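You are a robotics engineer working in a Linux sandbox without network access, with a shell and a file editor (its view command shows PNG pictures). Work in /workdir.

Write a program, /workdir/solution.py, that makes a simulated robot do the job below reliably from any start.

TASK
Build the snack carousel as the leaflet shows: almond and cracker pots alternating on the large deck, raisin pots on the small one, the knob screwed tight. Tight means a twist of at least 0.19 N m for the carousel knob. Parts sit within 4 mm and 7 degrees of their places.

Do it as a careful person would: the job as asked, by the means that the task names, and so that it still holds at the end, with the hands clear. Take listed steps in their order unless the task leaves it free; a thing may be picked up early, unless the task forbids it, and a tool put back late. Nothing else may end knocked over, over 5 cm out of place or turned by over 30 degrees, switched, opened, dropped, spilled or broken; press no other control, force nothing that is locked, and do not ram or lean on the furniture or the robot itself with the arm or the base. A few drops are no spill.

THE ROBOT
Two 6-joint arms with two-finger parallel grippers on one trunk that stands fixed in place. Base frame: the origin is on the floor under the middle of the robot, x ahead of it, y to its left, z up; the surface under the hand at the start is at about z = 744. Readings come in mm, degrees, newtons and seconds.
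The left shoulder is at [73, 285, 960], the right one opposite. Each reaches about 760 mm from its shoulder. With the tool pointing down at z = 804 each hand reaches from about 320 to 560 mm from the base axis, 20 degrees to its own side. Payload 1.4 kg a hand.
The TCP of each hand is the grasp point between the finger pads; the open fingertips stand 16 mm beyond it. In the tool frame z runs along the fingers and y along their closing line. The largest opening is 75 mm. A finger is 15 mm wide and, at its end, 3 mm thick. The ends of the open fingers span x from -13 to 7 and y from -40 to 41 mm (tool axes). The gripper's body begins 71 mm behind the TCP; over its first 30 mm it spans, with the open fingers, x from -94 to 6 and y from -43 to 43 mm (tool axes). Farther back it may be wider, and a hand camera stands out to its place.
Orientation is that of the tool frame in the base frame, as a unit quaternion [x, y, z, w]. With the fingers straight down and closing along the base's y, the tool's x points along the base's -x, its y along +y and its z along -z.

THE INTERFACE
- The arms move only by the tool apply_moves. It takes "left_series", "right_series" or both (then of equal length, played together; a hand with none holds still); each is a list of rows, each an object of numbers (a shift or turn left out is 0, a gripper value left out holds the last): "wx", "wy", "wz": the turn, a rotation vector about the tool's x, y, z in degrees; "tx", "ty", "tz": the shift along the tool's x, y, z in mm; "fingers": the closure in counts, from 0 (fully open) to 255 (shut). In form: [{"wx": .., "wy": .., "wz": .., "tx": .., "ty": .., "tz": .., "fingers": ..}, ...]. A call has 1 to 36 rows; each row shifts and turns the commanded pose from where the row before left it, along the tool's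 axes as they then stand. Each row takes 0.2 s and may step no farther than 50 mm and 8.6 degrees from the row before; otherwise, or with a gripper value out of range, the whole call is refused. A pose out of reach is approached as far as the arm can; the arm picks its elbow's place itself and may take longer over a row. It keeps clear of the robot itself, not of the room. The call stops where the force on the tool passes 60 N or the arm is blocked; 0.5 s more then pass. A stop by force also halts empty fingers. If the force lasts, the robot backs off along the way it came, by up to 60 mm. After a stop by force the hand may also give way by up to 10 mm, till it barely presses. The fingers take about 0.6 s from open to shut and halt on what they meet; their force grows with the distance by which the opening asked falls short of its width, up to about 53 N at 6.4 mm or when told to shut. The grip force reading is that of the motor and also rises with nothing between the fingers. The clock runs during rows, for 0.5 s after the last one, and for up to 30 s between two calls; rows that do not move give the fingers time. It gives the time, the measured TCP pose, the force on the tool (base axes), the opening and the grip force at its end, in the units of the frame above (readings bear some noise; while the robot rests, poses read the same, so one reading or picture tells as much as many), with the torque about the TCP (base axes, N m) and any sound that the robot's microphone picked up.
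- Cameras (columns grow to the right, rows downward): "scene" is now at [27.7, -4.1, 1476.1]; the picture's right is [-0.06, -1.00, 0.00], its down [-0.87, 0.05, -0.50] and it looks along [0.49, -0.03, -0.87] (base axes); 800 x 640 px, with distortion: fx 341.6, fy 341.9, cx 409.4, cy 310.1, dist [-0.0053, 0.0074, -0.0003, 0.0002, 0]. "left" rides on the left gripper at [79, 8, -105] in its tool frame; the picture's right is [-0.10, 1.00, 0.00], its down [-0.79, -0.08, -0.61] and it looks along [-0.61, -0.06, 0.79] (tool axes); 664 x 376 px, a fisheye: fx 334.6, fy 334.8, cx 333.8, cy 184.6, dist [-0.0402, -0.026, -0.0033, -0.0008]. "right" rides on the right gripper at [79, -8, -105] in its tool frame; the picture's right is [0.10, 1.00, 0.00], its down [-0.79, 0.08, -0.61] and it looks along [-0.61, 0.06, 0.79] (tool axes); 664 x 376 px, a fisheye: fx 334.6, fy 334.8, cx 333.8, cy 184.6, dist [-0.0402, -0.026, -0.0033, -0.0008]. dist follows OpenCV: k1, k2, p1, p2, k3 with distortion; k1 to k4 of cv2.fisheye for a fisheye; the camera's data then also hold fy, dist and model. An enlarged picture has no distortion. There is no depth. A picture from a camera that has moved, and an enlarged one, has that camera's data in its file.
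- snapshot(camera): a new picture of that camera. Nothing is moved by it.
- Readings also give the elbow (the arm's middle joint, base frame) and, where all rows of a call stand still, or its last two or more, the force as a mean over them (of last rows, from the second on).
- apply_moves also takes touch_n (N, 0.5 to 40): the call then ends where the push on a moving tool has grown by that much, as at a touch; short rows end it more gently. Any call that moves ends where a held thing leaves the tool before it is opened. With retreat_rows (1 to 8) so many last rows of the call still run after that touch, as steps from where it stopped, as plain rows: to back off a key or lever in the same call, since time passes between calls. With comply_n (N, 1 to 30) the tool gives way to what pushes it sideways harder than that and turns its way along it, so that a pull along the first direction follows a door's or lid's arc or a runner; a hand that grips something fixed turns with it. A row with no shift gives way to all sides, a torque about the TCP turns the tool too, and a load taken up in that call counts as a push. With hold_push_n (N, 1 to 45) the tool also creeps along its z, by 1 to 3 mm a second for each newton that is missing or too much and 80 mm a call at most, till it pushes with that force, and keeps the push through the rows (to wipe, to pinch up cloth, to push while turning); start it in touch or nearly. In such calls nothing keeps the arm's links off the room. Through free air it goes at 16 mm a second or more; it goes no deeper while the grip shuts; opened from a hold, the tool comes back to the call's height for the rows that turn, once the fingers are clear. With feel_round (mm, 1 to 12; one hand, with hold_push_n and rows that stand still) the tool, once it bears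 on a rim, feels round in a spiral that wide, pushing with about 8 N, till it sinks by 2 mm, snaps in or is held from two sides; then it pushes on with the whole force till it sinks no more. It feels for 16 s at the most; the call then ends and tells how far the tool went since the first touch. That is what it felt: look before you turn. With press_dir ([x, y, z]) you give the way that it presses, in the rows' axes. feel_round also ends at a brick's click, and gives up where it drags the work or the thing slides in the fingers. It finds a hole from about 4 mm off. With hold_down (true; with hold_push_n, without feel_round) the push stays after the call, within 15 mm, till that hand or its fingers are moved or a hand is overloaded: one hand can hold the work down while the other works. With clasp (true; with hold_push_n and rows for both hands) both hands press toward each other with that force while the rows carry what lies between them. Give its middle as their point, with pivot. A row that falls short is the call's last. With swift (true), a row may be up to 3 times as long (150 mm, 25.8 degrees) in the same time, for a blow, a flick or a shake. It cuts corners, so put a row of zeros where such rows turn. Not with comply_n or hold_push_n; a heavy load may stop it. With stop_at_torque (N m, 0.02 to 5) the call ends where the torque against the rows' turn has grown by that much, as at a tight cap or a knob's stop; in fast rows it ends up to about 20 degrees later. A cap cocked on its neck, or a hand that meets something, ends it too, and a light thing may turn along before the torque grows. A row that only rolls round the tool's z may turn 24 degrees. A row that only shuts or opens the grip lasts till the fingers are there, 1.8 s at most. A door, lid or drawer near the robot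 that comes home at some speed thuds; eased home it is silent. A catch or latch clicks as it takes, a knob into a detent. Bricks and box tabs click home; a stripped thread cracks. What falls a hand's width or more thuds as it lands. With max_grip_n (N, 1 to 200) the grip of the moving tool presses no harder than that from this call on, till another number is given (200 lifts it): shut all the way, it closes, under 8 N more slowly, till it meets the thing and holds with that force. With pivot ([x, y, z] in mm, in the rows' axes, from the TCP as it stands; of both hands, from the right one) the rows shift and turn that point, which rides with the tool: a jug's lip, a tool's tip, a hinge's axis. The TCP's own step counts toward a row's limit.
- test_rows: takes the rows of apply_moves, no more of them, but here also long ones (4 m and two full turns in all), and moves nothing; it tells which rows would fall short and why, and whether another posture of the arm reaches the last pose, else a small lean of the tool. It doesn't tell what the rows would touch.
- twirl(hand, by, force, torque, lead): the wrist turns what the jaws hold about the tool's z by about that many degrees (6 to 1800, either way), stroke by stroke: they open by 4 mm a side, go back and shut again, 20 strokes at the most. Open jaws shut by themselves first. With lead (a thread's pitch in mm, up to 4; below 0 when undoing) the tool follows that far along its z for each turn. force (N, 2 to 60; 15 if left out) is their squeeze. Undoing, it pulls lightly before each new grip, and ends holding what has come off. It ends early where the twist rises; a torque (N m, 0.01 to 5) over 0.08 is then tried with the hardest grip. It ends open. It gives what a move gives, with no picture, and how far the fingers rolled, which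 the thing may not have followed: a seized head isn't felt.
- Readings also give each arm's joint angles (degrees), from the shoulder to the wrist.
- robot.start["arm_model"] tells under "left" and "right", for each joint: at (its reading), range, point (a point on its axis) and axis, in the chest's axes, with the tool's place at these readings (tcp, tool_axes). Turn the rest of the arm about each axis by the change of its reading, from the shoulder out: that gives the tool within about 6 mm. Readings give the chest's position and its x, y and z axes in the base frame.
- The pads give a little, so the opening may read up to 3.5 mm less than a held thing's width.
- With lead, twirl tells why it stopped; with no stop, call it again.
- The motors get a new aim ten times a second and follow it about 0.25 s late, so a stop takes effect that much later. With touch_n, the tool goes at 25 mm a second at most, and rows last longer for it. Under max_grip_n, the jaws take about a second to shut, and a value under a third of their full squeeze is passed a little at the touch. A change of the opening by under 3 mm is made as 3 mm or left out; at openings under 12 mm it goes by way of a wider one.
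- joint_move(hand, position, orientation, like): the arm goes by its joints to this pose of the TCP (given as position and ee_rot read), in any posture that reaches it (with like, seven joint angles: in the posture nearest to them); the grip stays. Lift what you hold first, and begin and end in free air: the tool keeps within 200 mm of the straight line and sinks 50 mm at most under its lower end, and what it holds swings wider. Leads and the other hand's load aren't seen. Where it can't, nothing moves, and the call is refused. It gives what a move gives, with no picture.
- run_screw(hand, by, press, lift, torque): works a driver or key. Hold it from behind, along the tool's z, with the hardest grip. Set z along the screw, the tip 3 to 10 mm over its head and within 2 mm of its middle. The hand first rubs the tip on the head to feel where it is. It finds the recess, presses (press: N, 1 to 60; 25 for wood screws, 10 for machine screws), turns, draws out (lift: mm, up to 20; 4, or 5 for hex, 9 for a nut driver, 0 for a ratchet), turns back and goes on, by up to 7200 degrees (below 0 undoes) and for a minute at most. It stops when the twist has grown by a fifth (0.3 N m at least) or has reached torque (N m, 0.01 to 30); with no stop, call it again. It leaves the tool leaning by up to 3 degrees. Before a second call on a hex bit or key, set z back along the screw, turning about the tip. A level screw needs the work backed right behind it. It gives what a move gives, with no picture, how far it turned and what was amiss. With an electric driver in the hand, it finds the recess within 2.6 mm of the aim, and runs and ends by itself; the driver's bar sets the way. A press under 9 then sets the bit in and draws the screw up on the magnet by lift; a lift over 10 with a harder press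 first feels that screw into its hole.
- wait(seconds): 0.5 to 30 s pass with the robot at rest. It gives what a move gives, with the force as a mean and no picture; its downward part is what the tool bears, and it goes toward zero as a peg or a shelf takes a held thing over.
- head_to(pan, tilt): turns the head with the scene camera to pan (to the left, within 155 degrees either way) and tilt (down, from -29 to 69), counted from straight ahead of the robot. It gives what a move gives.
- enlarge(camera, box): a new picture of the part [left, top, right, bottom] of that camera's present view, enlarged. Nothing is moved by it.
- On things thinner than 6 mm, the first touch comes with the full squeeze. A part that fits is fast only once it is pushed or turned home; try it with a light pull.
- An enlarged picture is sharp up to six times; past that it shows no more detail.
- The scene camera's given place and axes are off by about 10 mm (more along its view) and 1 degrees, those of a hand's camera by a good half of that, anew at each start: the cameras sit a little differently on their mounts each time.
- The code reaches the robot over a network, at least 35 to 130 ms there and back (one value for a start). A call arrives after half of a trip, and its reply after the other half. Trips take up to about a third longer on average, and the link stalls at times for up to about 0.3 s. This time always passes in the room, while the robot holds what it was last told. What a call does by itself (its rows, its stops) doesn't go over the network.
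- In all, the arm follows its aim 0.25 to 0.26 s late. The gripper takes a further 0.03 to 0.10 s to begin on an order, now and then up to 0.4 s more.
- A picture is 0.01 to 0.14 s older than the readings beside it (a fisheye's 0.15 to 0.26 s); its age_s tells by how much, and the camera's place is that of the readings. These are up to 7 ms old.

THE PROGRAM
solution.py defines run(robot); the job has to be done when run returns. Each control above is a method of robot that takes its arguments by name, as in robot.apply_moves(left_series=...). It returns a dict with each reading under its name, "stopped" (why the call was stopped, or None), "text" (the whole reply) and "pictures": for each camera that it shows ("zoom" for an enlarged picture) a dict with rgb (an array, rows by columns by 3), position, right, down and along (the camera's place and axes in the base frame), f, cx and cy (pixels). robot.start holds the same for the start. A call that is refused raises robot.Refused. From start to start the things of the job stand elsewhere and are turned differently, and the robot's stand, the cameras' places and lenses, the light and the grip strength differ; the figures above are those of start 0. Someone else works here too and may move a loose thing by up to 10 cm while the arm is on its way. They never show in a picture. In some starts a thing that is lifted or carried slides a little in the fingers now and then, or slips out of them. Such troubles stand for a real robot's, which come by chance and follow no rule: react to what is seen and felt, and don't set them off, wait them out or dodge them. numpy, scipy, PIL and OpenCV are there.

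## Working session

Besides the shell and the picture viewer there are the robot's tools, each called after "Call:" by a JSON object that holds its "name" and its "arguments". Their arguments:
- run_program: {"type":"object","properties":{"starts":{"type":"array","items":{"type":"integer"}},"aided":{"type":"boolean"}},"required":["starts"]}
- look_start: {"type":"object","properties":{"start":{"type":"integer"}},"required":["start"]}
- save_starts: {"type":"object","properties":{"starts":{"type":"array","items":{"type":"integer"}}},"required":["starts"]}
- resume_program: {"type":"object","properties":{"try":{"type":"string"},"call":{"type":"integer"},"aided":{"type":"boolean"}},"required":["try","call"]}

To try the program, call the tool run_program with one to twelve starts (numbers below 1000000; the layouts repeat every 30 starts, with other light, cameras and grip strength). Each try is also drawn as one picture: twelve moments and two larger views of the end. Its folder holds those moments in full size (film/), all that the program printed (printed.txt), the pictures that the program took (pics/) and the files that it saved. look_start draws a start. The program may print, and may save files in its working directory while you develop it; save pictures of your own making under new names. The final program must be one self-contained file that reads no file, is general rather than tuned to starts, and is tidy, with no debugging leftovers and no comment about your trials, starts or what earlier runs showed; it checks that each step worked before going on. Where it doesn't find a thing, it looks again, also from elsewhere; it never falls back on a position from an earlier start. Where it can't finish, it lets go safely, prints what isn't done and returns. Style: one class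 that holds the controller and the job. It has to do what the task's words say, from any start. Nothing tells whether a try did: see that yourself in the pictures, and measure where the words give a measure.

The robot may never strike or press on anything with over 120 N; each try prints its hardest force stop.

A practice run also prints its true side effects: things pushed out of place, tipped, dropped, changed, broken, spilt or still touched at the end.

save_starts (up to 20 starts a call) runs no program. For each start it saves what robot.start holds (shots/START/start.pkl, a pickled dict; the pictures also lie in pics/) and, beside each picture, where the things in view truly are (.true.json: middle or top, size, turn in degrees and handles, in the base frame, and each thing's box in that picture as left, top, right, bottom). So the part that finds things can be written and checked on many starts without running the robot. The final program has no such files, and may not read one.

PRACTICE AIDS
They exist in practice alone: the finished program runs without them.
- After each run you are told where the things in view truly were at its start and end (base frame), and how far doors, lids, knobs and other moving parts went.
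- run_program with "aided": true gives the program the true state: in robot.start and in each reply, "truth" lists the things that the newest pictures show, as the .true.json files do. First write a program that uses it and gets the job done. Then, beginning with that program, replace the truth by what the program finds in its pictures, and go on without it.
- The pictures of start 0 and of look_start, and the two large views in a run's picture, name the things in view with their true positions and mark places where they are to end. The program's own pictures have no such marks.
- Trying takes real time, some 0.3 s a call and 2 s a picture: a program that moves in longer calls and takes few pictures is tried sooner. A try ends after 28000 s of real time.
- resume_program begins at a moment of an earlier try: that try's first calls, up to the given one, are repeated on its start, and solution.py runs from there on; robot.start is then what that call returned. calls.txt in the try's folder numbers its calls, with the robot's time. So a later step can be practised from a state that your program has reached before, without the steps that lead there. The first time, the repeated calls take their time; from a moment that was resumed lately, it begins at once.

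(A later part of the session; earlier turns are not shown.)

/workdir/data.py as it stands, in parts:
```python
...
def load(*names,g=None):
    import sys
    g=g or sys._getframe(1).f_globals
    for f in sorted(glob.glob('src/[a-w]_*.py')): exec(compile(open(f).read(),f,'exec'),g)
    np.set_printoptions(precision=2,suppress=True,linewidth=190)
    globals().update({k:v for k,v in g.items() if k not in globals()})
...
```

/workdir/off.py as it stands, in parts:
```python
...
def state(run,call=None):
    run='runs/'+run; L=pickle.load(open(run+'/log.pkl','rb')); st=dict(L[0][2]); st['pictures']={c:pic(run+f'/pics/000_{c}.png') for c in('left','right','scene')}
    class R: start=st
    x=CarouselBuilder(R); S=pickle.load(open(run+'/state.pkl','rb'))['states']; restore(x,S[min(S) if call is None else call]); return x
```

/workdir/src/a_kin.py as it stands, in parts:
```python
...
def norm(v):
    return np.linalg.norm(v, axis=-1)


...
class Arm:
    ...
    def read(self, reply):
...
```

```bash
cd /workdir && python3 - <<'E'
import pickle,numpy as np
np.set_printoptions(precision=2,suppress=True,linewidth=170)
L=pickle.load(open('runs/028_start134/log.pkl','rb'))
print(L[0][2]['arm_model']['left']['range'])
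for n in (753,756): print(L[n][2]['text']); print(L[n][1]['left_series'][-3:])
E
cat src/e_plan.py
```

```text
[[-148.0, 173.0], [-88.0, 118.0], [0.0, 0.0], [2.0, 175.0], [-88.0, 88.0], [2.0, 178.0], [-118.0, 118.0]]
t: 1471.4
left_position: [492.0, 53.0, 992.1]
left_ee_rot: [0.771, 0.547, -0.226, 0.236]
left_ft_force: [-5.0, 1.6, -1.2]
left_wrist_torque: [0.02, 0.03, 0.04]
left_width: 54.7
left_grip_force: 0.0
left_joint angles: [22.3, 49.0, 0.0, 34.1, 86.2, 53.1, -83.4]
left_elbow: [263.0, 216.9, 1133.0]
right_position: [217.7, -344.2, 1163.9]
right_ee_rot: [0.107, 0.91, -0.051, 0.396]
right_ft_force: [0.3, 0.5, 0.4]
right_wrist_torque: [0.0, -0.01, 0.0]
right_width: 47.2
right_grip_force: 0.1
right_joint angles: [-17.3, -38.5, 0.0, 92.3, 79.2, 87.5, -2.9]
right_elbow: [-77.8, -256.7, 1167.0]
left joints allow a turn about the tool's z of: [30.0, 0.0]
chest position: [-0.2, -0.1, 960.0]
chest axes: [[1.0, 0.0, 0.0], [0.0, 1.0, 0.0], [0.0, 0.0, 1.0]]
head pan, tilt: [0.0, 57.0]
[{'tx': 9.9264, 'ty': -9.7961, 'tz': 25.3906, 'wx': 4.7539, 'wy': -0.2901, 'wz': -0.9066}, {'tx': 13.3157, 'ty': -1.3022, 'tz': 17.6338, 'wx': 2.1488, 'wy': 0.243, 'wz': -1.6622}, {'tx': 6.6689, 'ty': -0.5125, 'tz': 8.846, 'wx': 1.0758, 'wy': 0.1235, 'wz': -0.8323}]
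t: 1474.7
left_position: [488.6, 53.0, 991.2]
left_ee_rot: [0.769, 0.543, -0.228, 0.247]
left_ft_force: [4.6, 0.2, 8.3]
left_wrist_torque: [0.1, 0.16, 0.0]
left_width: 54.5
left_grip_force: 0.0
left_joint angles: [22.2, 45.0, 0.0, 42.0, 81.4, 52.3, -83.4]
left_elbow: [250.9, 222.0, 1147.1]
right_position: [217.8, -344.1, 1163.9]
right_ee_rot: [0.107, 0.91, -0.05, 0.396]
right_ft_force: [0.3, 0.6, 0.8]
right_wrist_torque: [0.01, -0.03, 0.01]
right_width: 47.2
right_grip_force: 0.1
right_joint angles: [-17.3, -38.5, 0.0, 92.3, 79.2, 87.5, -2.9]
right_elbow: [-77.8, -256.7, 1167.0]
left joints allow a turn about the tool's z of: [30.0, -10.0]
chest position: [-0.2, -0.1, 960.0]
chest axes: [[1.0, 0.0, 0.0001], [0.0, 1.0, 0.0], [-0.0001, 0.0, 1.0]]
head pan, tilt: [0.0, 57.0]
[{'tx': 3.0118, 'ty': -2.7647, 'tz': 3.6773, 'wx': 0.7042, 'wy': 0.0915, 'wz': -0.5857}, {'tx': 2.4184, 'ty': -2.1508, 'tz': 2.9741, 'wx': 0.5637, 'wy': 0.0704, 'wz': -0.4686}, {'tx': 1.2132, 'ty': -1.0508, 'tz': 1.4995, 'wx': 0.2819, 'wy': 0.0343, 'wz': -0.2343}]
# ---------------------------------------------------------------- planning

FAR = 30.0  # A clearance beyond this many mm is of no interest.
AROUND = np.arange(0, 360, 7.5)
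# Where a part may be held: height on its axis, the tool's z at that point, and a cost.
POT_HOLDS = [(53, 2, 0), (54, 8, 0.5), (42, 4, 0.4), (42, 10, 0.9), (30, 8, 1), (14, 8, 1.5)]
HOLDS = {
    "almond pot": POT_HOLDS,
    "cracker pot": POT_HOLDS,
    "raisin pot": [(39, 2, 0), (40, 8, 0.5), (30, 4, 0.4), (30, 10, 0.9), (20, 8, 1), (10, 8, 1.5)],
    "bearing": [(6, 8, 0), (6, 10.5, 0), (6, 12.5, 0.6), (8.3, 12.5, 1.2)],
    "collar": [(4.7, 9, 0), (4.7, 11.8, 0), (4.7, 13.3, 0.6), (7.3, 13.3, 1.2)],
    "short spacer": [(9, 7.5, 0), (9, 10, 0.3), (9, 12.5, 1)],
    "long spacer": [(27, 4, 0), (29, 8, 0.3), (31, 11, 1), (20, 8, 0.7)],
    "knob": [(27, 3, 0), (27, 8, 0.4), (27, 11, 1)],
    "large deck": [(26, 3, 0), (28, 8, 0.7)],
    "small deck": [(24, 4, 0), (25, 8, 0.7)],
}


class Room:
    """What an arm has to keep clear of: parts, furniture and the balls that fill the other arm."""

    # The robot's trunk, mast and shoulders: middles and half sizes.
    BODY = [((66, 0, 800), (106, 460, 97)), ((-20, 0, 1200), (50, 55, 350)), *(((72, y, 950), (63, 60, 65)) for y in (-285, 285))]

    def __init__(self, parts, furniture, boxes=(), balls=None):
        self.parts, self.balls, self.boxes = parts, balls, [*furniture.boxes, *boxes]
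        self.floors, self.pegs = [furniture.table, furniture.board], furniture.pegs

    def clearance(self, arm, joints, balls):
        """For each set of joint angles, the gap between the nearest thing and the arm with these balls on its tool."""
        body = [(arm.base @ frame(pos=middle), half) for middle, half in self.BODY]
        gaps = [self.gaps(body, *arm_balls(arm, some, balls)) for some in np.array_split(joints, 1 + len(joints) // 200)]
        return np.minimum(np.concatenate(gaps), 2 * (cdist(joints, arm.barred).min(1, initial=99) - 12))

    def gaps(self, body, middles, radii):
        """For each set of balls, the gap to the nearest thing. Fingertips may come close to table and board."""
        points, sizes = middles.reshape(-1, 3), np.tile(radii, len(middles))
        gaps, low = np.full(len(points), FAR), points[:, 2] - sizes < TABLE + FAR
        ground = np.min([box_distance(floor, points[low]) for floor in self.floors], 0) - sizes[low]
        gaps[low] = np.min([ground + 4 * np.clip(ground * 5, -1, 1) * (sizes[low] < 3),
                            *(box_distance(peg, points[low]) - sizes[low] for peg in self.pegs)], 0)
        for boxes, near in (self.boxes, slice(None)), (body, np.flatnonzero(points[:, 0] - sizes < 240)):
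            for box in boxes:
                gaps[near] = np.minimum(gaps[near], box_distance(box, points[near]) - sizes[near])
        if self.balls:
            gaps = np.minimum(gaps, (cdist(points, self.balls[0]) - self.balls[1] - 45).min(1) - sizes)
        lengths = np.sum(points ** 2, 1)
        for part in self.parts:
            reach = np.hypot(part.radius, part.height / 2) + sizes + FAR
            near = np.flatnonzero(lengths - 2 * points @ part.middle + part.middle @ part.middle < reach ** 2)
            gaps[near] = np.minimum(gaps[near], part.distance(points[near]) - sizes[near])
        return (gaps - np.clip(sizes / 4 - 1, 0, 3)).reshape(middles.shape[:2]).min(1)


def box_distance(box, points):
    outside = np.abs(carry(inverse(box[0]), points)) - box[1]
    return norm(np.maximum(outside, 0)) + np.minimum(outside.max(-1), 0)


def load_balls(held):
    """Balls along the rims and flanks of a held part. A deck sags and sways: it gets larger ones, also across its plate."""
    points = np.vstack(list(held.rims()))
    if held.kind in DECKS:
        points = np.vstack([points, (points[::3] + held.core) / 2])
    return np.pad(points, ((0, 0), (0, 1)), constant_values=15 if held.kind in DECKS else 3)


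def grip_on(part, lean, height, depth):
    """The tool's pose in the part's frame."""
    rot = spin([0, 1, 0], 180 + lean)
    return frame(rot, height * part.scale * UP - rot @ [depth / 4 - 3, 0, depth])


def grips_for(part):
    """Grips that lean off the part's axis by any angle, and their costs."""
    choices = list(itertools.product(range(-175, 181, 5), HOLDS[part.kind]))
    return (np.array([grip_on(part, lean, *hold[:2]) for lean, hold in choices]),
            np.array([hold[2] + min(abs(lean), 60) / 40 for lean, hold in choices]))


def tools_around(part, grips):
    """Tool poses for each grip at each angle round the part's axis."""
    return (part.pose @ frame(spin(UP, AROUND)) @ grips[:, None]).reshape(-1, 4, 4)


def way_out(tools):
    """The direction along which open fingers come to a part and leave it: between upward and their own length."""
    closing = tools[..., :3, 1]
    return unit(2 * (UP - closing[..., 2:] * closing) - tools[..., :3, 2])


def strain(arm, room, balls, *stages):
    """The cost of having the tool at each of these poses in every stage; infinite where it cannot be there."""
    cost, alive = np.zeros((2, len(stages[0]))), np.arange(len(stages[0]))
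    for tools in stages:
        joints, leeway = arm.solve(tools[alive])
        fit = leeway > 0
        fit[fit] = room.clearance(arm, joints[fit], balls[::-9]) > 0
        alive, joints, leeway = alive[fit], joints[fit], leeway[fit]
        clearance = room.clearance(arm, joints, balls)
        cost[:, alive] = np.maximum(cost[:, alive], [3 / (leeway + 1.5), 8 / (np.maximum(clearance, 0) + 0.7)])
        alive = alive[clearance > 0]
    total = np.full(len(stages[0]), np.inf)
    total[alive] = cost[:, alive].sum(0)
    return total


def opening_for(part, gap):
    return min(part.girth + 2 * gap, 75.0)


def taking_costs(arm, room, part, grips):
    tools = tools_around(part, grips)
    stages = [shifted(tools, distance * way_out(tools)) for distance in (0, 10, 22, 40)]
    return strain(arm, room, hand_balls(arm, opening_for(part, 6)), *stages).reshape(len(grips), -1)


def setting_costs(arm, room, goal, grips, entry):
    """Costs of lowering a part by `entry` mm to its goal, and how far above the goal the hand has to let go."""
    tools, balls = tools_around(goal, grips), hand_balls(arm, opening_for(goal, 5))
    cost = strain(arm, room, balls, shifted(tools, (entry + 20) * UP), shifted(tools, entry * UP))
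    best, short = np.full(len(tools), np.inf), np.zeros(len(tools))
    for height in np.linspace(entry, 0, 2 + int(entry / 8))[1:]:
        alive = np.isfinite(cost)
        cost[alive] = np.maximum(cost[alive], strain(arm, room, balls, shifted(tools[alive], height * UP)))
        if height < max(1, entry - 40):
            better = cost + height / 12 < best
            best[better], short[better] = cost[better] + height / 12, height
    return best.reshape(len(grips), -1), short.reshape(len(grips), -1)


def placing(arm, room, goal, entry):
    """The cost of lowering the held part to a goal, its best turn about its axis, and how far short it is let go.
    A grip that has come out a little deep is put up with."""
    for lift in 0, 2, 4:
        (costs,), (short,) = setting_costs(arm, room, goal.at(shifted(goal.pose, lift * UP)), inverse(arm.held.pose)[None], entry)
        if np.isfinite(costs.min()):
            break
    return costs.min() + 3 * lift, AROUND[costs.argmin()], short[costs.argmin()]


def longest_stroke(arm, room, knob, grips):
    """The grip that turns the knob farthest in one stroke, placed where the stroke begins, and its degrees."""
    tools = tools_around(knob, grips)
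    balls = hand_balls(arm, opening_for(knob, 10)) + [0, 0, 0, 4]
    free = strain(arm, room, balls, shifted(tools, 3 * UP), shifted(tools, -8 * UP)).reshape(len(grips), -1) < 3
    runs = np.cumprod([np.roll(free, i, 1) for i in range(21)], 0).sum(0)
    i, j = np.unravel_index(np.argmax(runs - 8 * grips[:, 2, 2, None] * (runs > 6)), runs.shape)
    return frame(spin(UP, AROUND[j])) @ grips[i], (runs[i, j] - 1) * AROUND[1]


class Planner:
    """Finds the cheapest way to get a part to a seat, or else out of the way, with stops to grip it anew."""

    REGRIP = 5

    def __init__(self, arms, room, stops, seat=None, entry=0):
        self.room, self.stops, self.seat = room, stops, seat
        self.grips, self.grip_costs = grips_for(seat or stops[0])
        # For each arm and grip: where to carry the part, and the cost from there on.
        self.targets = {arm: np.full(len(self.grips), seat) for arm in arms}
        self.onward = {arm: setting_costs(arm, room, seat, self.grips, entry)[0].min(1) if seat
                       else np.full(len(self.grips), np.inf) for arm in arms}

    @cached_property
    def stop_costs(self):
        return [{arm: taking_costs(arm, self.room, stop, self.grips).min(1) for arm in self.onward} for stop in self.stops]

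    def allow_another_stop(self):
        leaving = [min(np.min(costs[arm] + self.grip_costs + onward) for arm, onward in self.onward.items())
                   if self.seat else 0 for costs in self.stop_costs]
        for stop, costs, cost in zip(self.stops, self.stop_costs, leaving):
            for arm, onward in self.onward.items():
                total = costs[arm] + cost + self.REGRIP * (1 + (stop.tilt > 45))
                self.targets[arm][total < onward] = stop
                np.minimum(onward, total, out=onward)

    def best(self, parts):
        """The arm, the part, the grip on it and where to carry it; None if there is no way."""
        ways = [(arm, part, shape, taking_costs(arm, self.room, shape, self.grips) + self.grip_costs[:, None]
                 + norm(part.middle - (self.seat or part).middle) / 400)
                for arm in self.onward for part in parts
                for shape in ([part, part.flipped] if part.kind in WASHERS and part.tilt > 45 else [part])]
        for stops in range(5):
            arm, part, shape, taking = min(ways, key=lambda way: np.min(way[3] + self.onward[way[0]][:, None]))
            total = taking + self.onward[arm][:, None]
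            if total.min() < 10 * (stops + 1):
                i, j = np.unravel_index(total.argmin(), total.shape)
                print(' plan', arm.side, part.kind, part.middle.round(), 'tilt %.0f lean %d hold %d cost %.1f take %.1f stops %d' % (shape.tilt, i // len(HOLDS[part.kind]) * 5 - 175, i % len(HOLDS[part.kind]), total[i, j], taking[i, j], stops), 'seat' if self.targets[arm][i] is self.seat else (self.targets[arm][i].middle.round(), self.targets[arm][i].axis))  #D
                part.pose = shape.pose
                return arm, part, frame(spin(UP, AROUND[j])) @ self.grips[i], self.targets[arm][i]
            self.allow_another_stop()
        return None


def outlooks(arm, room, view, points, count, leans, random):
    """Joint angles, unlike one another, at which a hand's camera with this view shows all the points best."""
    turns = random.uniform([-170, leans[0], -30], [170, leans[1], 30], (6000, 3)).T
    rots = spin(UP, turns[0]) @ spin([0, 1, 0], 180 - turns[1]) @ spin([1, 0, 0], turns[2])
    sights = arm.mount[:3, 3] + random.uniform(200, 420, (len(rots), 1)) * unit([-0.4, 0, 1])
    tools = frame(rots, random.choice(points, len(rots)) - np.einsum("nij,nj->ni", rots, sights))
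    tools = tools[strain(arm, room, hand_balls(arm, 75) + [0, 0, 0, 25], tools) < 1.5]
    joints, cameras = arm.solve(tools)[0], tools @ arm.mount
    detail = np.array([view.shows(points, 15, camera) * (300 * sights[:, 2] / norm(sights) ** 2) ** 2
                       for camera in cameras for sights in [camera[:3, 3] - points]])
    seen, novelty, chosen = np.zeros(len(points)), np.ones(len(tools)), []
    for _ in range(min(count, len(tools))):
        best = np.argmax((1 - np.exp(-detail)) @ np.exp(-seen) * novelty)
        seen += detail[best]
        novelty = np.minimum(novelty, np.sqrt(norm((joints - joints[best]) / [50, 60, 80, 70, 70, 90])))
        chosen.append(joints[best])
    return sorted(chosen, key=lambda angles: angles[5])


def share_hidden(points, eyes, middles, radii):
    """For each eye, the share of the points that these balls hide."""
    sights, reaches = points - eyes[:, None], middles - eyes[:, None]
    along = unit(sights) @ reaches.transpose(0, 2, 1)
    return ((norm(reaches)[:, None] ** 2 - along ** 2 < radii ** 2) & (along < norm(sights)[..., None])).any(2).mean(1)


def vantages(arm, room, part, closing):
    """Joint angles at which a hand's camera sees, from two sides, a part that the other hand holds along this line."""
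    bearings, leans, extras = np.mgrid[-120:121:8, 6:63:8, 0:181:30].reshape(3, -1)
    rots = spin(UP, bearings) @ spin([0, 1, 0], 180 - leans)
    sights = arm.mount[:3, 3] + (200 + part.radius + extras)[:, None] * unit([-0.55, 0, 1])
    tools = frame(rots, part.middle - np.einsum("nij,nj->ni", rots, sights))
    costs = (strain(arm, room, hand_balls(arm, 75) + [0, 0, 0, 15], tools) + extras / 100 + abs(leans - 34) / 30
             + 2 * (rots[..., 1] @ closing) ** 2)
    tools, bearings, costs = (values[costs.argsort()[:500]] for values in (tools, bearings, costs))
    costs += 6 * share_hidden(np.vstack(list(part.rims()))[::3], (tools @ arm.mount)[:, :3, 3], *room.balls) ** 2
    joints, apart = arm.solve(tools)[0], np.clip(arm.kinematics.sign * (bearings - bearings[:, None]), 0, 50)
    for _ in range(4):
        totals = costs[:, None] + costs - apart / 16
        if np.isinf(totals.min()):
            break
        chosen = joints[list(np.unravel_index(totals.argmin(), totals.shape))]
        cut_off = [goal for goal in chosen if route(arm, room, hand_balls(arm, 75) + [0, 0, 0, 10], goal) is None]
        if not cut_off:
            return chosen
        costs[cdist(joints, cut_off).min(1) < 40] = np.inf
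    return []


def low_way(arm, room, balls, ends):
    """Joint angles that carry a part as low over the table, and as far from its edge, as is practical."""
    tools = arm.chain(ends)[0]
    start, end = (tools @ arm.held.pose)[:, :3, 3]
    count = 3 + int(max(norm((end - start)[:2]) / 16, np.abs(ends[1] - ends[0]).max() / 8))
    tools = arm.chain(np.linspace(*ends, count))[0]
    heights, sides = np.arange(TABLE + 18, max(start[2], end[2], TABLE + 110) + 50, 14), np.arange(-4, 5) * 24
    places = (np.linspace(start, end, count)[:, None, None] * [1, 1, 0] + heights[:, None] * UP
              + sides[:, None, None] * unit(np.cross(UP, end - start)))

    def solve(stations, points):
        rots = tools[stations, :3, :3]
        return arm.solve(frame(rots, points - rots @ arm.held.pose[:3, 3]).reshape(-1, 4, 4))

    joints, leeway = solve(np.arange(count)[:, None, None], places)
    clearance, points = np.full(len(joints), -10.0), places.reshape(-1, 3)
    clearance[leeway > -1] = room.clearance(arm, joints[leeway > -1], balls[::-2])
    from_edge = -box_distance(room.floors[0], points * [1, 1, 0] + (TABLE - 120) * UP)
    costs = (4 + (points[:, 2] - TABLE) / 30 - from_edge / 40 + np.maximum(18 - clearance, 0) ** 2).reshape(places.shape[:3])
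    moves = np.mgrid[-1:2, -1:2, -1:2].T.transpose(2, 1, 0, 3)
    cell, goal = (np.array([i, 4, np.abs(heights - point[2]).argmin()]) for i, point in ((0, start), (count - 1, end)))
    to_go = np.full(costs.shape, 1e9)
    for _ in range(sum(costs.shape) * 2):
        to_go = ndimage.grey_erosion(to_go, structure=-3 * norm(moves), mode="constant", cval=1e9) + costs
        to_go[tuple(goal)] = 0
    cells, to_go = [cell], np.pad(to_go, 1, constant_values=1e9)
    while (cell != goal).any():
        cell = min(cell + moves.reshape(-1, 3), key=lambda near: to_go[tuple(near + 1)] + 3 * norm(near - cells[-1]))
        cells.append(cell)
    cells = np.array(cells).T
    path = np.vstack([ends[0], solve(cells[0], places[tuple(cells)])[0][1:-1], ends[1]])
    return (path[:-2] + 2 * path[1:-1] + path[2:]) / 4


def route(arm, room, balls, goal):
    """Joint angles along a short, clear way from where the arm is to the goal; None if there is none."""
    ends = np.stack([arm.joints, goal])
    tools = arm.chain(ends)[0]
    end_gaps = room.clearance(arm, ends, balls)
    low, high = arm.kinematics.limits.T + arm.errors[6:12]

    def via(poses):
        return np.clip(arm.solve(poses)[0], low + 3, high - 3)

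    inward = unit((arm.kinematics.base - tools[:, :3, 3]) * [1, 1, 0])
    dodges = np.array(list(itertools.product(itertools.product((0, 30, 70, 120, 180), (0, 60, 130)), repeat=2)))
    detours = [via(shifted(tools, dodge[:, :1] * UP + dodge[:, 1:] * inward)) for dodge in dodges[norm(dodges).sum(1).argsort()]]
    random = np.random.default_rng(0)
    for first, last in [via(shifted(tools, random.normal([-20, 0, 80], 45, (2, 3)))) for _ in range(60)]:
        detours.append([first, (first + last) / 2 + random.normal([0, -15, 0, 0, 0, 0], 10).clip(-20, 20), last])
    choices = [(low_way(arm, room, balls, ends), 10)] if arm.held else []
    choices += [(detour, 22) for detour in detours]
    best, best_slack = None, -np.inf
    for detour, gap in choices:
        corners = [ends[0], *np.clip(detour, low + 2, high - 2), ends[1]]
        path = np.vstack([np.linspace(a, b, 2 + int(norm((b - a) * [1, 1, 0.8, 0.5, 0.4, 0.25]))) for a, b in zip(corners, corners[1:])])
        gone = np.r_[0, np.cumsum(norm(np.diff(arm.chain(path)[0][:, :3, 3], axis=0)))]
        wanted = np.minimum(np.minimum(end_gaps[0] + 0.15 * gone, end_gaps[1] + 0.15 * (gone[-1] - gone)) - 3, gap)
        slack = np.min(room.clearance(arm, path, balls) - wanted)
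        if slack > best_slack:
            best, best_slack = path, slack
        if slack > 0:
            break
    if arm.held and gap > 10 or best_slack < 0: print('   route gap', gap, 'slack %.1f' % best_slack, end_gaps)  #D
    return best if best_slack > -8 else None


def paced(poses, step, step_degrees):
    """Poses picked along a path, a row apart, starting and ending gently."""
    turns = norm(turn_of(np.swapaxes(poses[:-1, :3, :3], 1, 2) @ poses[1:, :3, :3]))
    gone = np.r_[0, np.cumsum(np.maximum(norm(np.diff(poses[:, :3, 3], axis=0)) / step, turns / step_degrees) + 1e-9)]
    count = int(np.ceil(gone[-1] + min(1.7, gone[-1])))
    pace = np.minimum(np.minimum(np.arange(count) + 1, count - np.arange(count)) * 0.4, 1)
    marks = np.interp(np.cumsum(pace) / pace.sum() * gone[-1], gone, np.arange(len(gone)))
    return [blend(poses[i], poses[i + 1], mark - i) for mark in marks for i in [min(int(mark), len(poses) - 2)]]
```

```bash
cd /workdir; cat off.py; cat rep.py
```

```text
"""offline helper: x=state(run,call)"""
from data import *; load()
import time
exec(open('src/x_rec.py').read())
def state(run,call=None):
    run='runs/'+run; L=pickle.load(open(run+'/log.pkl','rb')); st=dict(L[0][2]); st['pictures']={c:pic(run+f'/pics/000_{c}.png') for c in('left','right','scene')}
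    class R: start=st
    x=CarouselBuilder(R); S=pickle.load(open(run+'/state.pkl','rb'))['states']; restore(x,S[min(S) if call is None else call]); return x
"""rep.py RUN statecall [steps]: rerun steps against the logged replies (open loop)"""
import sys; from off import *
run,call=sys.argv[1],int(sys.argv[2]); L=pickle.load(open('runs/'+run+'/log.pkl','rb')); F=pics('runs/'+run)
ns=[i for i,(n,k,r) in enumerate(L) if i and r['pictures']]; F=dict(zip(ns[::-1],F[::-1]))
x=state(run,call)
class R:
    start=x.robot.start; Refused=KeyError; n=call
    def __getattr__(s,name):
        def f(**k):
            if name in('apply_moves','joint_move'):
                while L[s.n+1][0]=='joint_move': s.n+=1
                if name=='apply_moves' and L[s.n+1][0]==name: s.n+=1
                return {**L[s.n][2],'pictures':{}}
            s.n=next(i for i in range(s.n+1,len(L)) if L[i][0]==name); r=dict(L[s.n][2]); rec.log[:]=[0]*s.n
            if r['pictures']: r['pictures']={c:pic(F[s.n]) for c in r['pictures']}
            return r
        return f
rec=x.robot=Rec(R()); rec.states[0]=0; spy(rec)
def watch(arm):
    w,part,views=x.other(arm),arm.carried,[]; M,Rr=x.room(w).balls
    for _ in range(2):
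        views.append(v:=x.hand_view(w,part.middle)); n=norm(M-v.eye)<norm(part.middle-v.eye); v.block_balls(M[n],Rr[n]+2)
    x.park(but=arm); return views
x.watch=watch
for _ in range(int(sys.argv[3]) if sys.argv[3:] else 1):
    with attempting('x'): x.next_step()
```

```bash
cd /workdir && cat > bigm.py <<'E'
import pickle,sys,glob,re,numpy as np
np.set_printoptions(precision=1,suppress=True,linewidth=190)
for run in sorted(sum((glob.glob('runs/%s*'%a) for a in sys.argv[1:]),[])):
    try: M=np.array(pickle.load(open(f'{run}/state.pkl','rb'))['misses'],float); L=pickle.load(open(f'{run}/log.pkl','rb'))
    except Exception: continue
    steps=[(int(m[2]),m[1]) for m in re.finditer(r'STEP (.*) \d call (\d+)',open(run+'/printed.txt').read())]
    for m in M:
        n=int(m[14]); side='left' if 'left_series' in L[n][1] else 'right'; a=np.delete(L[n][2][side+'_joint angles'],2); aim=a-m[8:14]
        over=np.maximum(aim-[173,118,175,88,178,118],[-148,-88,2,-88,2,-118]-aim).max()
        if (not m[0] and np.linalg.norm(m[2:5])>17) or over>0.5: print(run[5:],n,([s for c,s in steps if c<n] or ['survey'])[-1],'T' if m[0] else ' ',int(m[1]),m[2:5],m[8:14],'load %.2f over %.1f'%(m[15],over),'z',L[n][2][side+'_position'][2])
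E
python3 bigm.py 027 028 | cut -c1-170
```

```text
027_start121 124 large deck   4 [13.9  7.2 -3. ] [-0.1  0.1  0.5 -4.  -0.1 -0.1] load 0.01 over 1.7 z 966.5
027_start121 125 large deck   4 [16.6 10.1  0.7] [ 0.1  0.3 -1.  -5.1 -0.1 -0.1] load 0.01 over 2.2 z 988.4
027_start139 630 None   9 [10.1 10.3  4.9] [ 0.  -0.6  0.5 -4.3  0.1 -0.4] load 0.00 over 3.8 z 982.8
027_start143 747 None   19 [ 3.6 -5.   2.1] [ 0.4 -1.1  1.7 -2.6 -0.1  0. ] load 0.00 over 1.0 z 975.5
028_start132 759 knob   5 [11.5  5.5 -2.2] [-0.2  0.2 -0.9 -4.7  0.6 -0.3] load 0.00 over 1.3 z 993.7
028_start134 753 None   21 [ 18.1 -10.3   6.7] [ 0.4 -0.7  0.3 -5.5  0.   0.2] load 0.00 over 3.7 z 992.1
028_start134 756 None   8 [13.1 -5.7 30. ] [-0.3 -2.4 -1.8 -2.3 -0.8 -0.4] load 0.00 over -4.3 z 991.2
028_start134 759 None   23 [-6.9  9.1 25.8] [ 0.7 -3.  -0.   2.6  3.   0.1] load 0.00 over -9.5 z 982.1
028_start134 762 None   1 [-7.  11.1 25.1] [ 0.1 -2.9 -0.3  3.   2.2 -0. ] load 0.00 over -8.5 z 982.0
028_start134 765 None   4 [  4.9  -7.8 -12.3] [-0.   0.5  1.8 -3.  -1.3  0.4] load 0.00 over 1.9 z 990.7
028_start134 770 None   21 [16.3 -7.   7.1] [ 0.  -1.2  1.1 -5.3 -0.7 -0.1] load 0.00 over 3.9 z 992.5
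028_start134 773 None   8 [10.6 -0.2 28.8] [-0.7 -2.2 -2.1 -0.9 -1.  -0.4] load 0.00 over -5.2 z 990.5
028_start134 798 knob   21 [17.1 -7.1  5.8] [ 0.2 -0.6  0.2 -4.9 -0.2  0. ] load 0.00 over 3.9 z 991.7
028_start134 801 knob   8 [10.6 -0.4 28.5] [-0.5 -1.5 -3.5  0.1 -0.4 -0.4] load 0.00 over -5.3 z 990.0
028_start134 827 knob   21 [15.9 -3.1  5.8] [-0.3 -1.2  1.3 -4.9 -0.4  0.1] load 0.00 over 3.9 z 991.3
028_start134 830 knob   8 [13.4  3.3 29.2] [-1.  -1.9 -2.8 -0.6 -0.4 -0.6] load 0.00 over -5.0 z 990.5
028_start134 833 knob   23 [-22.6  -5.1 -14.8] [ 1.6  0.8  1.4  3.  -2.   0.1] load 0.00 over -11.5 z 940.8
028_start135 591 knob   5 [0.5 0.8 0.2] [-0.   0.5 -1.7 -0.7  0.   0.1] load 0.00 over 1.0 z 969.4
028_start135 592 None   4 [3.8 3.1 0.6] [ 0.1 -0.2  0.3 -1.4 -0.1  0. ] load 0.00 over 1.2 z 963.7
```

```bash
cd /workdir && python3 - <<'E'
import glob,re
for run in sorted(glob.glob('runs/02[1-8]*')):
    try: t=open(run+'/printed.txt').read()
    except: continue
    for blk in re.split(r'STEP ',t):
        if blk.startswith('knob'):
            z=[float(m.split()[-1]) for m in re.findall(r'peck \[.*?\] \[(.*?)\]',blk)]
            if z: print(run[5:],z[0],[round(a-z[0],1) for a in z[1:]],re.findall(r'sank \[.*?\]',blk),re.findall(r'Trouble.*',blk), re.findall(r'lean (-?\d+)',blk))
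E
```

```text
021_start60 0.7 [-4.7] ['sank [ 0.4 -0.7 -0.3]'] [] ['-30']
021_start66 -0.0 [-5.1] ['sank [ 1.4  0.  -0.6]'] [] ['-40']
021_start70 1.1 [-4.9] ['sank [ 4.7 -0.2  0.1]'] [] ['-50']
021_start76 0.6 [-5.0] ['sank [ 2.8 -3.1 -0.6]'] [] ['-30']
021_start86 0.9 [-3.6] ['sank [1.4 0.6 0.3]'] [] ['-35']
024_start35 0.4 [-3.7] ['sank [ 3.8  1.1 -0.7]'] [] ['-145', '-85']
024_start40 1.0 [-5.3] ['sank [ 2.5 -3.8  2.7]'] [] ['-50']
024_start82 0.8 [-4.4] ['sank [ 2.4 -2.7 -0.9]'] [] ['-40']
024_start96 0.4 [-5.1] ['sank [ 3.  -2.5 -0.6]'] [] ['-45']
027_start122 0.9 [-4.2] ['sank [ 2.3 -0.9 -0.1]'] [] ['-30']
027_start123 0.8 [-1.2, -3.4] ['sank [ 3.5 -1.   0.3]'] [] ['-45']
027_start124 -0.7 [-3.8] ['sank [ 2.2 -2.3 -1.5]'] [] ['-30']
027_start127 0.6 [-3.3] ['sank [ 1.3 -2.8 -0.5]'] [] ['-35']
027_start139 1.0 [-3.5] ['sank [ 3.9 -3.9 -0.1]'] [] ['-30']
027_start140 1.2 [-6.2] ['sank [1.8 0.7 2.1]'] [] ['-55']
027_start143 0.5 [-3.6] ['sank [4.6 3.8 3.6]'] [] ['-145', '-85']
028_start121 0.1 [-3.1] ['sank [ 0.7 -2.5 -0.6]'] [] ['-30']
028_start128 0.9 [-4.4] ['sank [ 2.2 -2.3 -0. ]'] [] ['-50']
028_start129 0.7 [-4.4] ['sank [ 0.7 -0.1 -1.3]'] [] ['-30']
028_start131 0.4 [-4.9] ['sank [ 1.3 -2.1 -0.9]'] [] ['-35']
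028_start132 0.4 [-2.4, -1.9, -0.8, -0.9, -0.8, 1.4, 0.6, 0.1] [] ['Trouble (knob): the knob did not go onto the stud'] ['-20']
028_start132 0.7 [-1.5, -1.3, -0.5, -1.0, -1.3, 0.7, -1.4, -2.7] ['sank [ 0.7 -3.  -0.6]'] [] []
028_start133 0.6 [-5.6] ['sank [ 0.8 -0.4 -0.7]'] [] ['-40']
028_start134 0.7 [-3.1] ['sank [ 1.   1.1 -0.3]'] [] ['-35']
028_start135 0.5 [-4.9] ['sank [ 0.8 -1.9 -0.5]'] [] ['-25']
```

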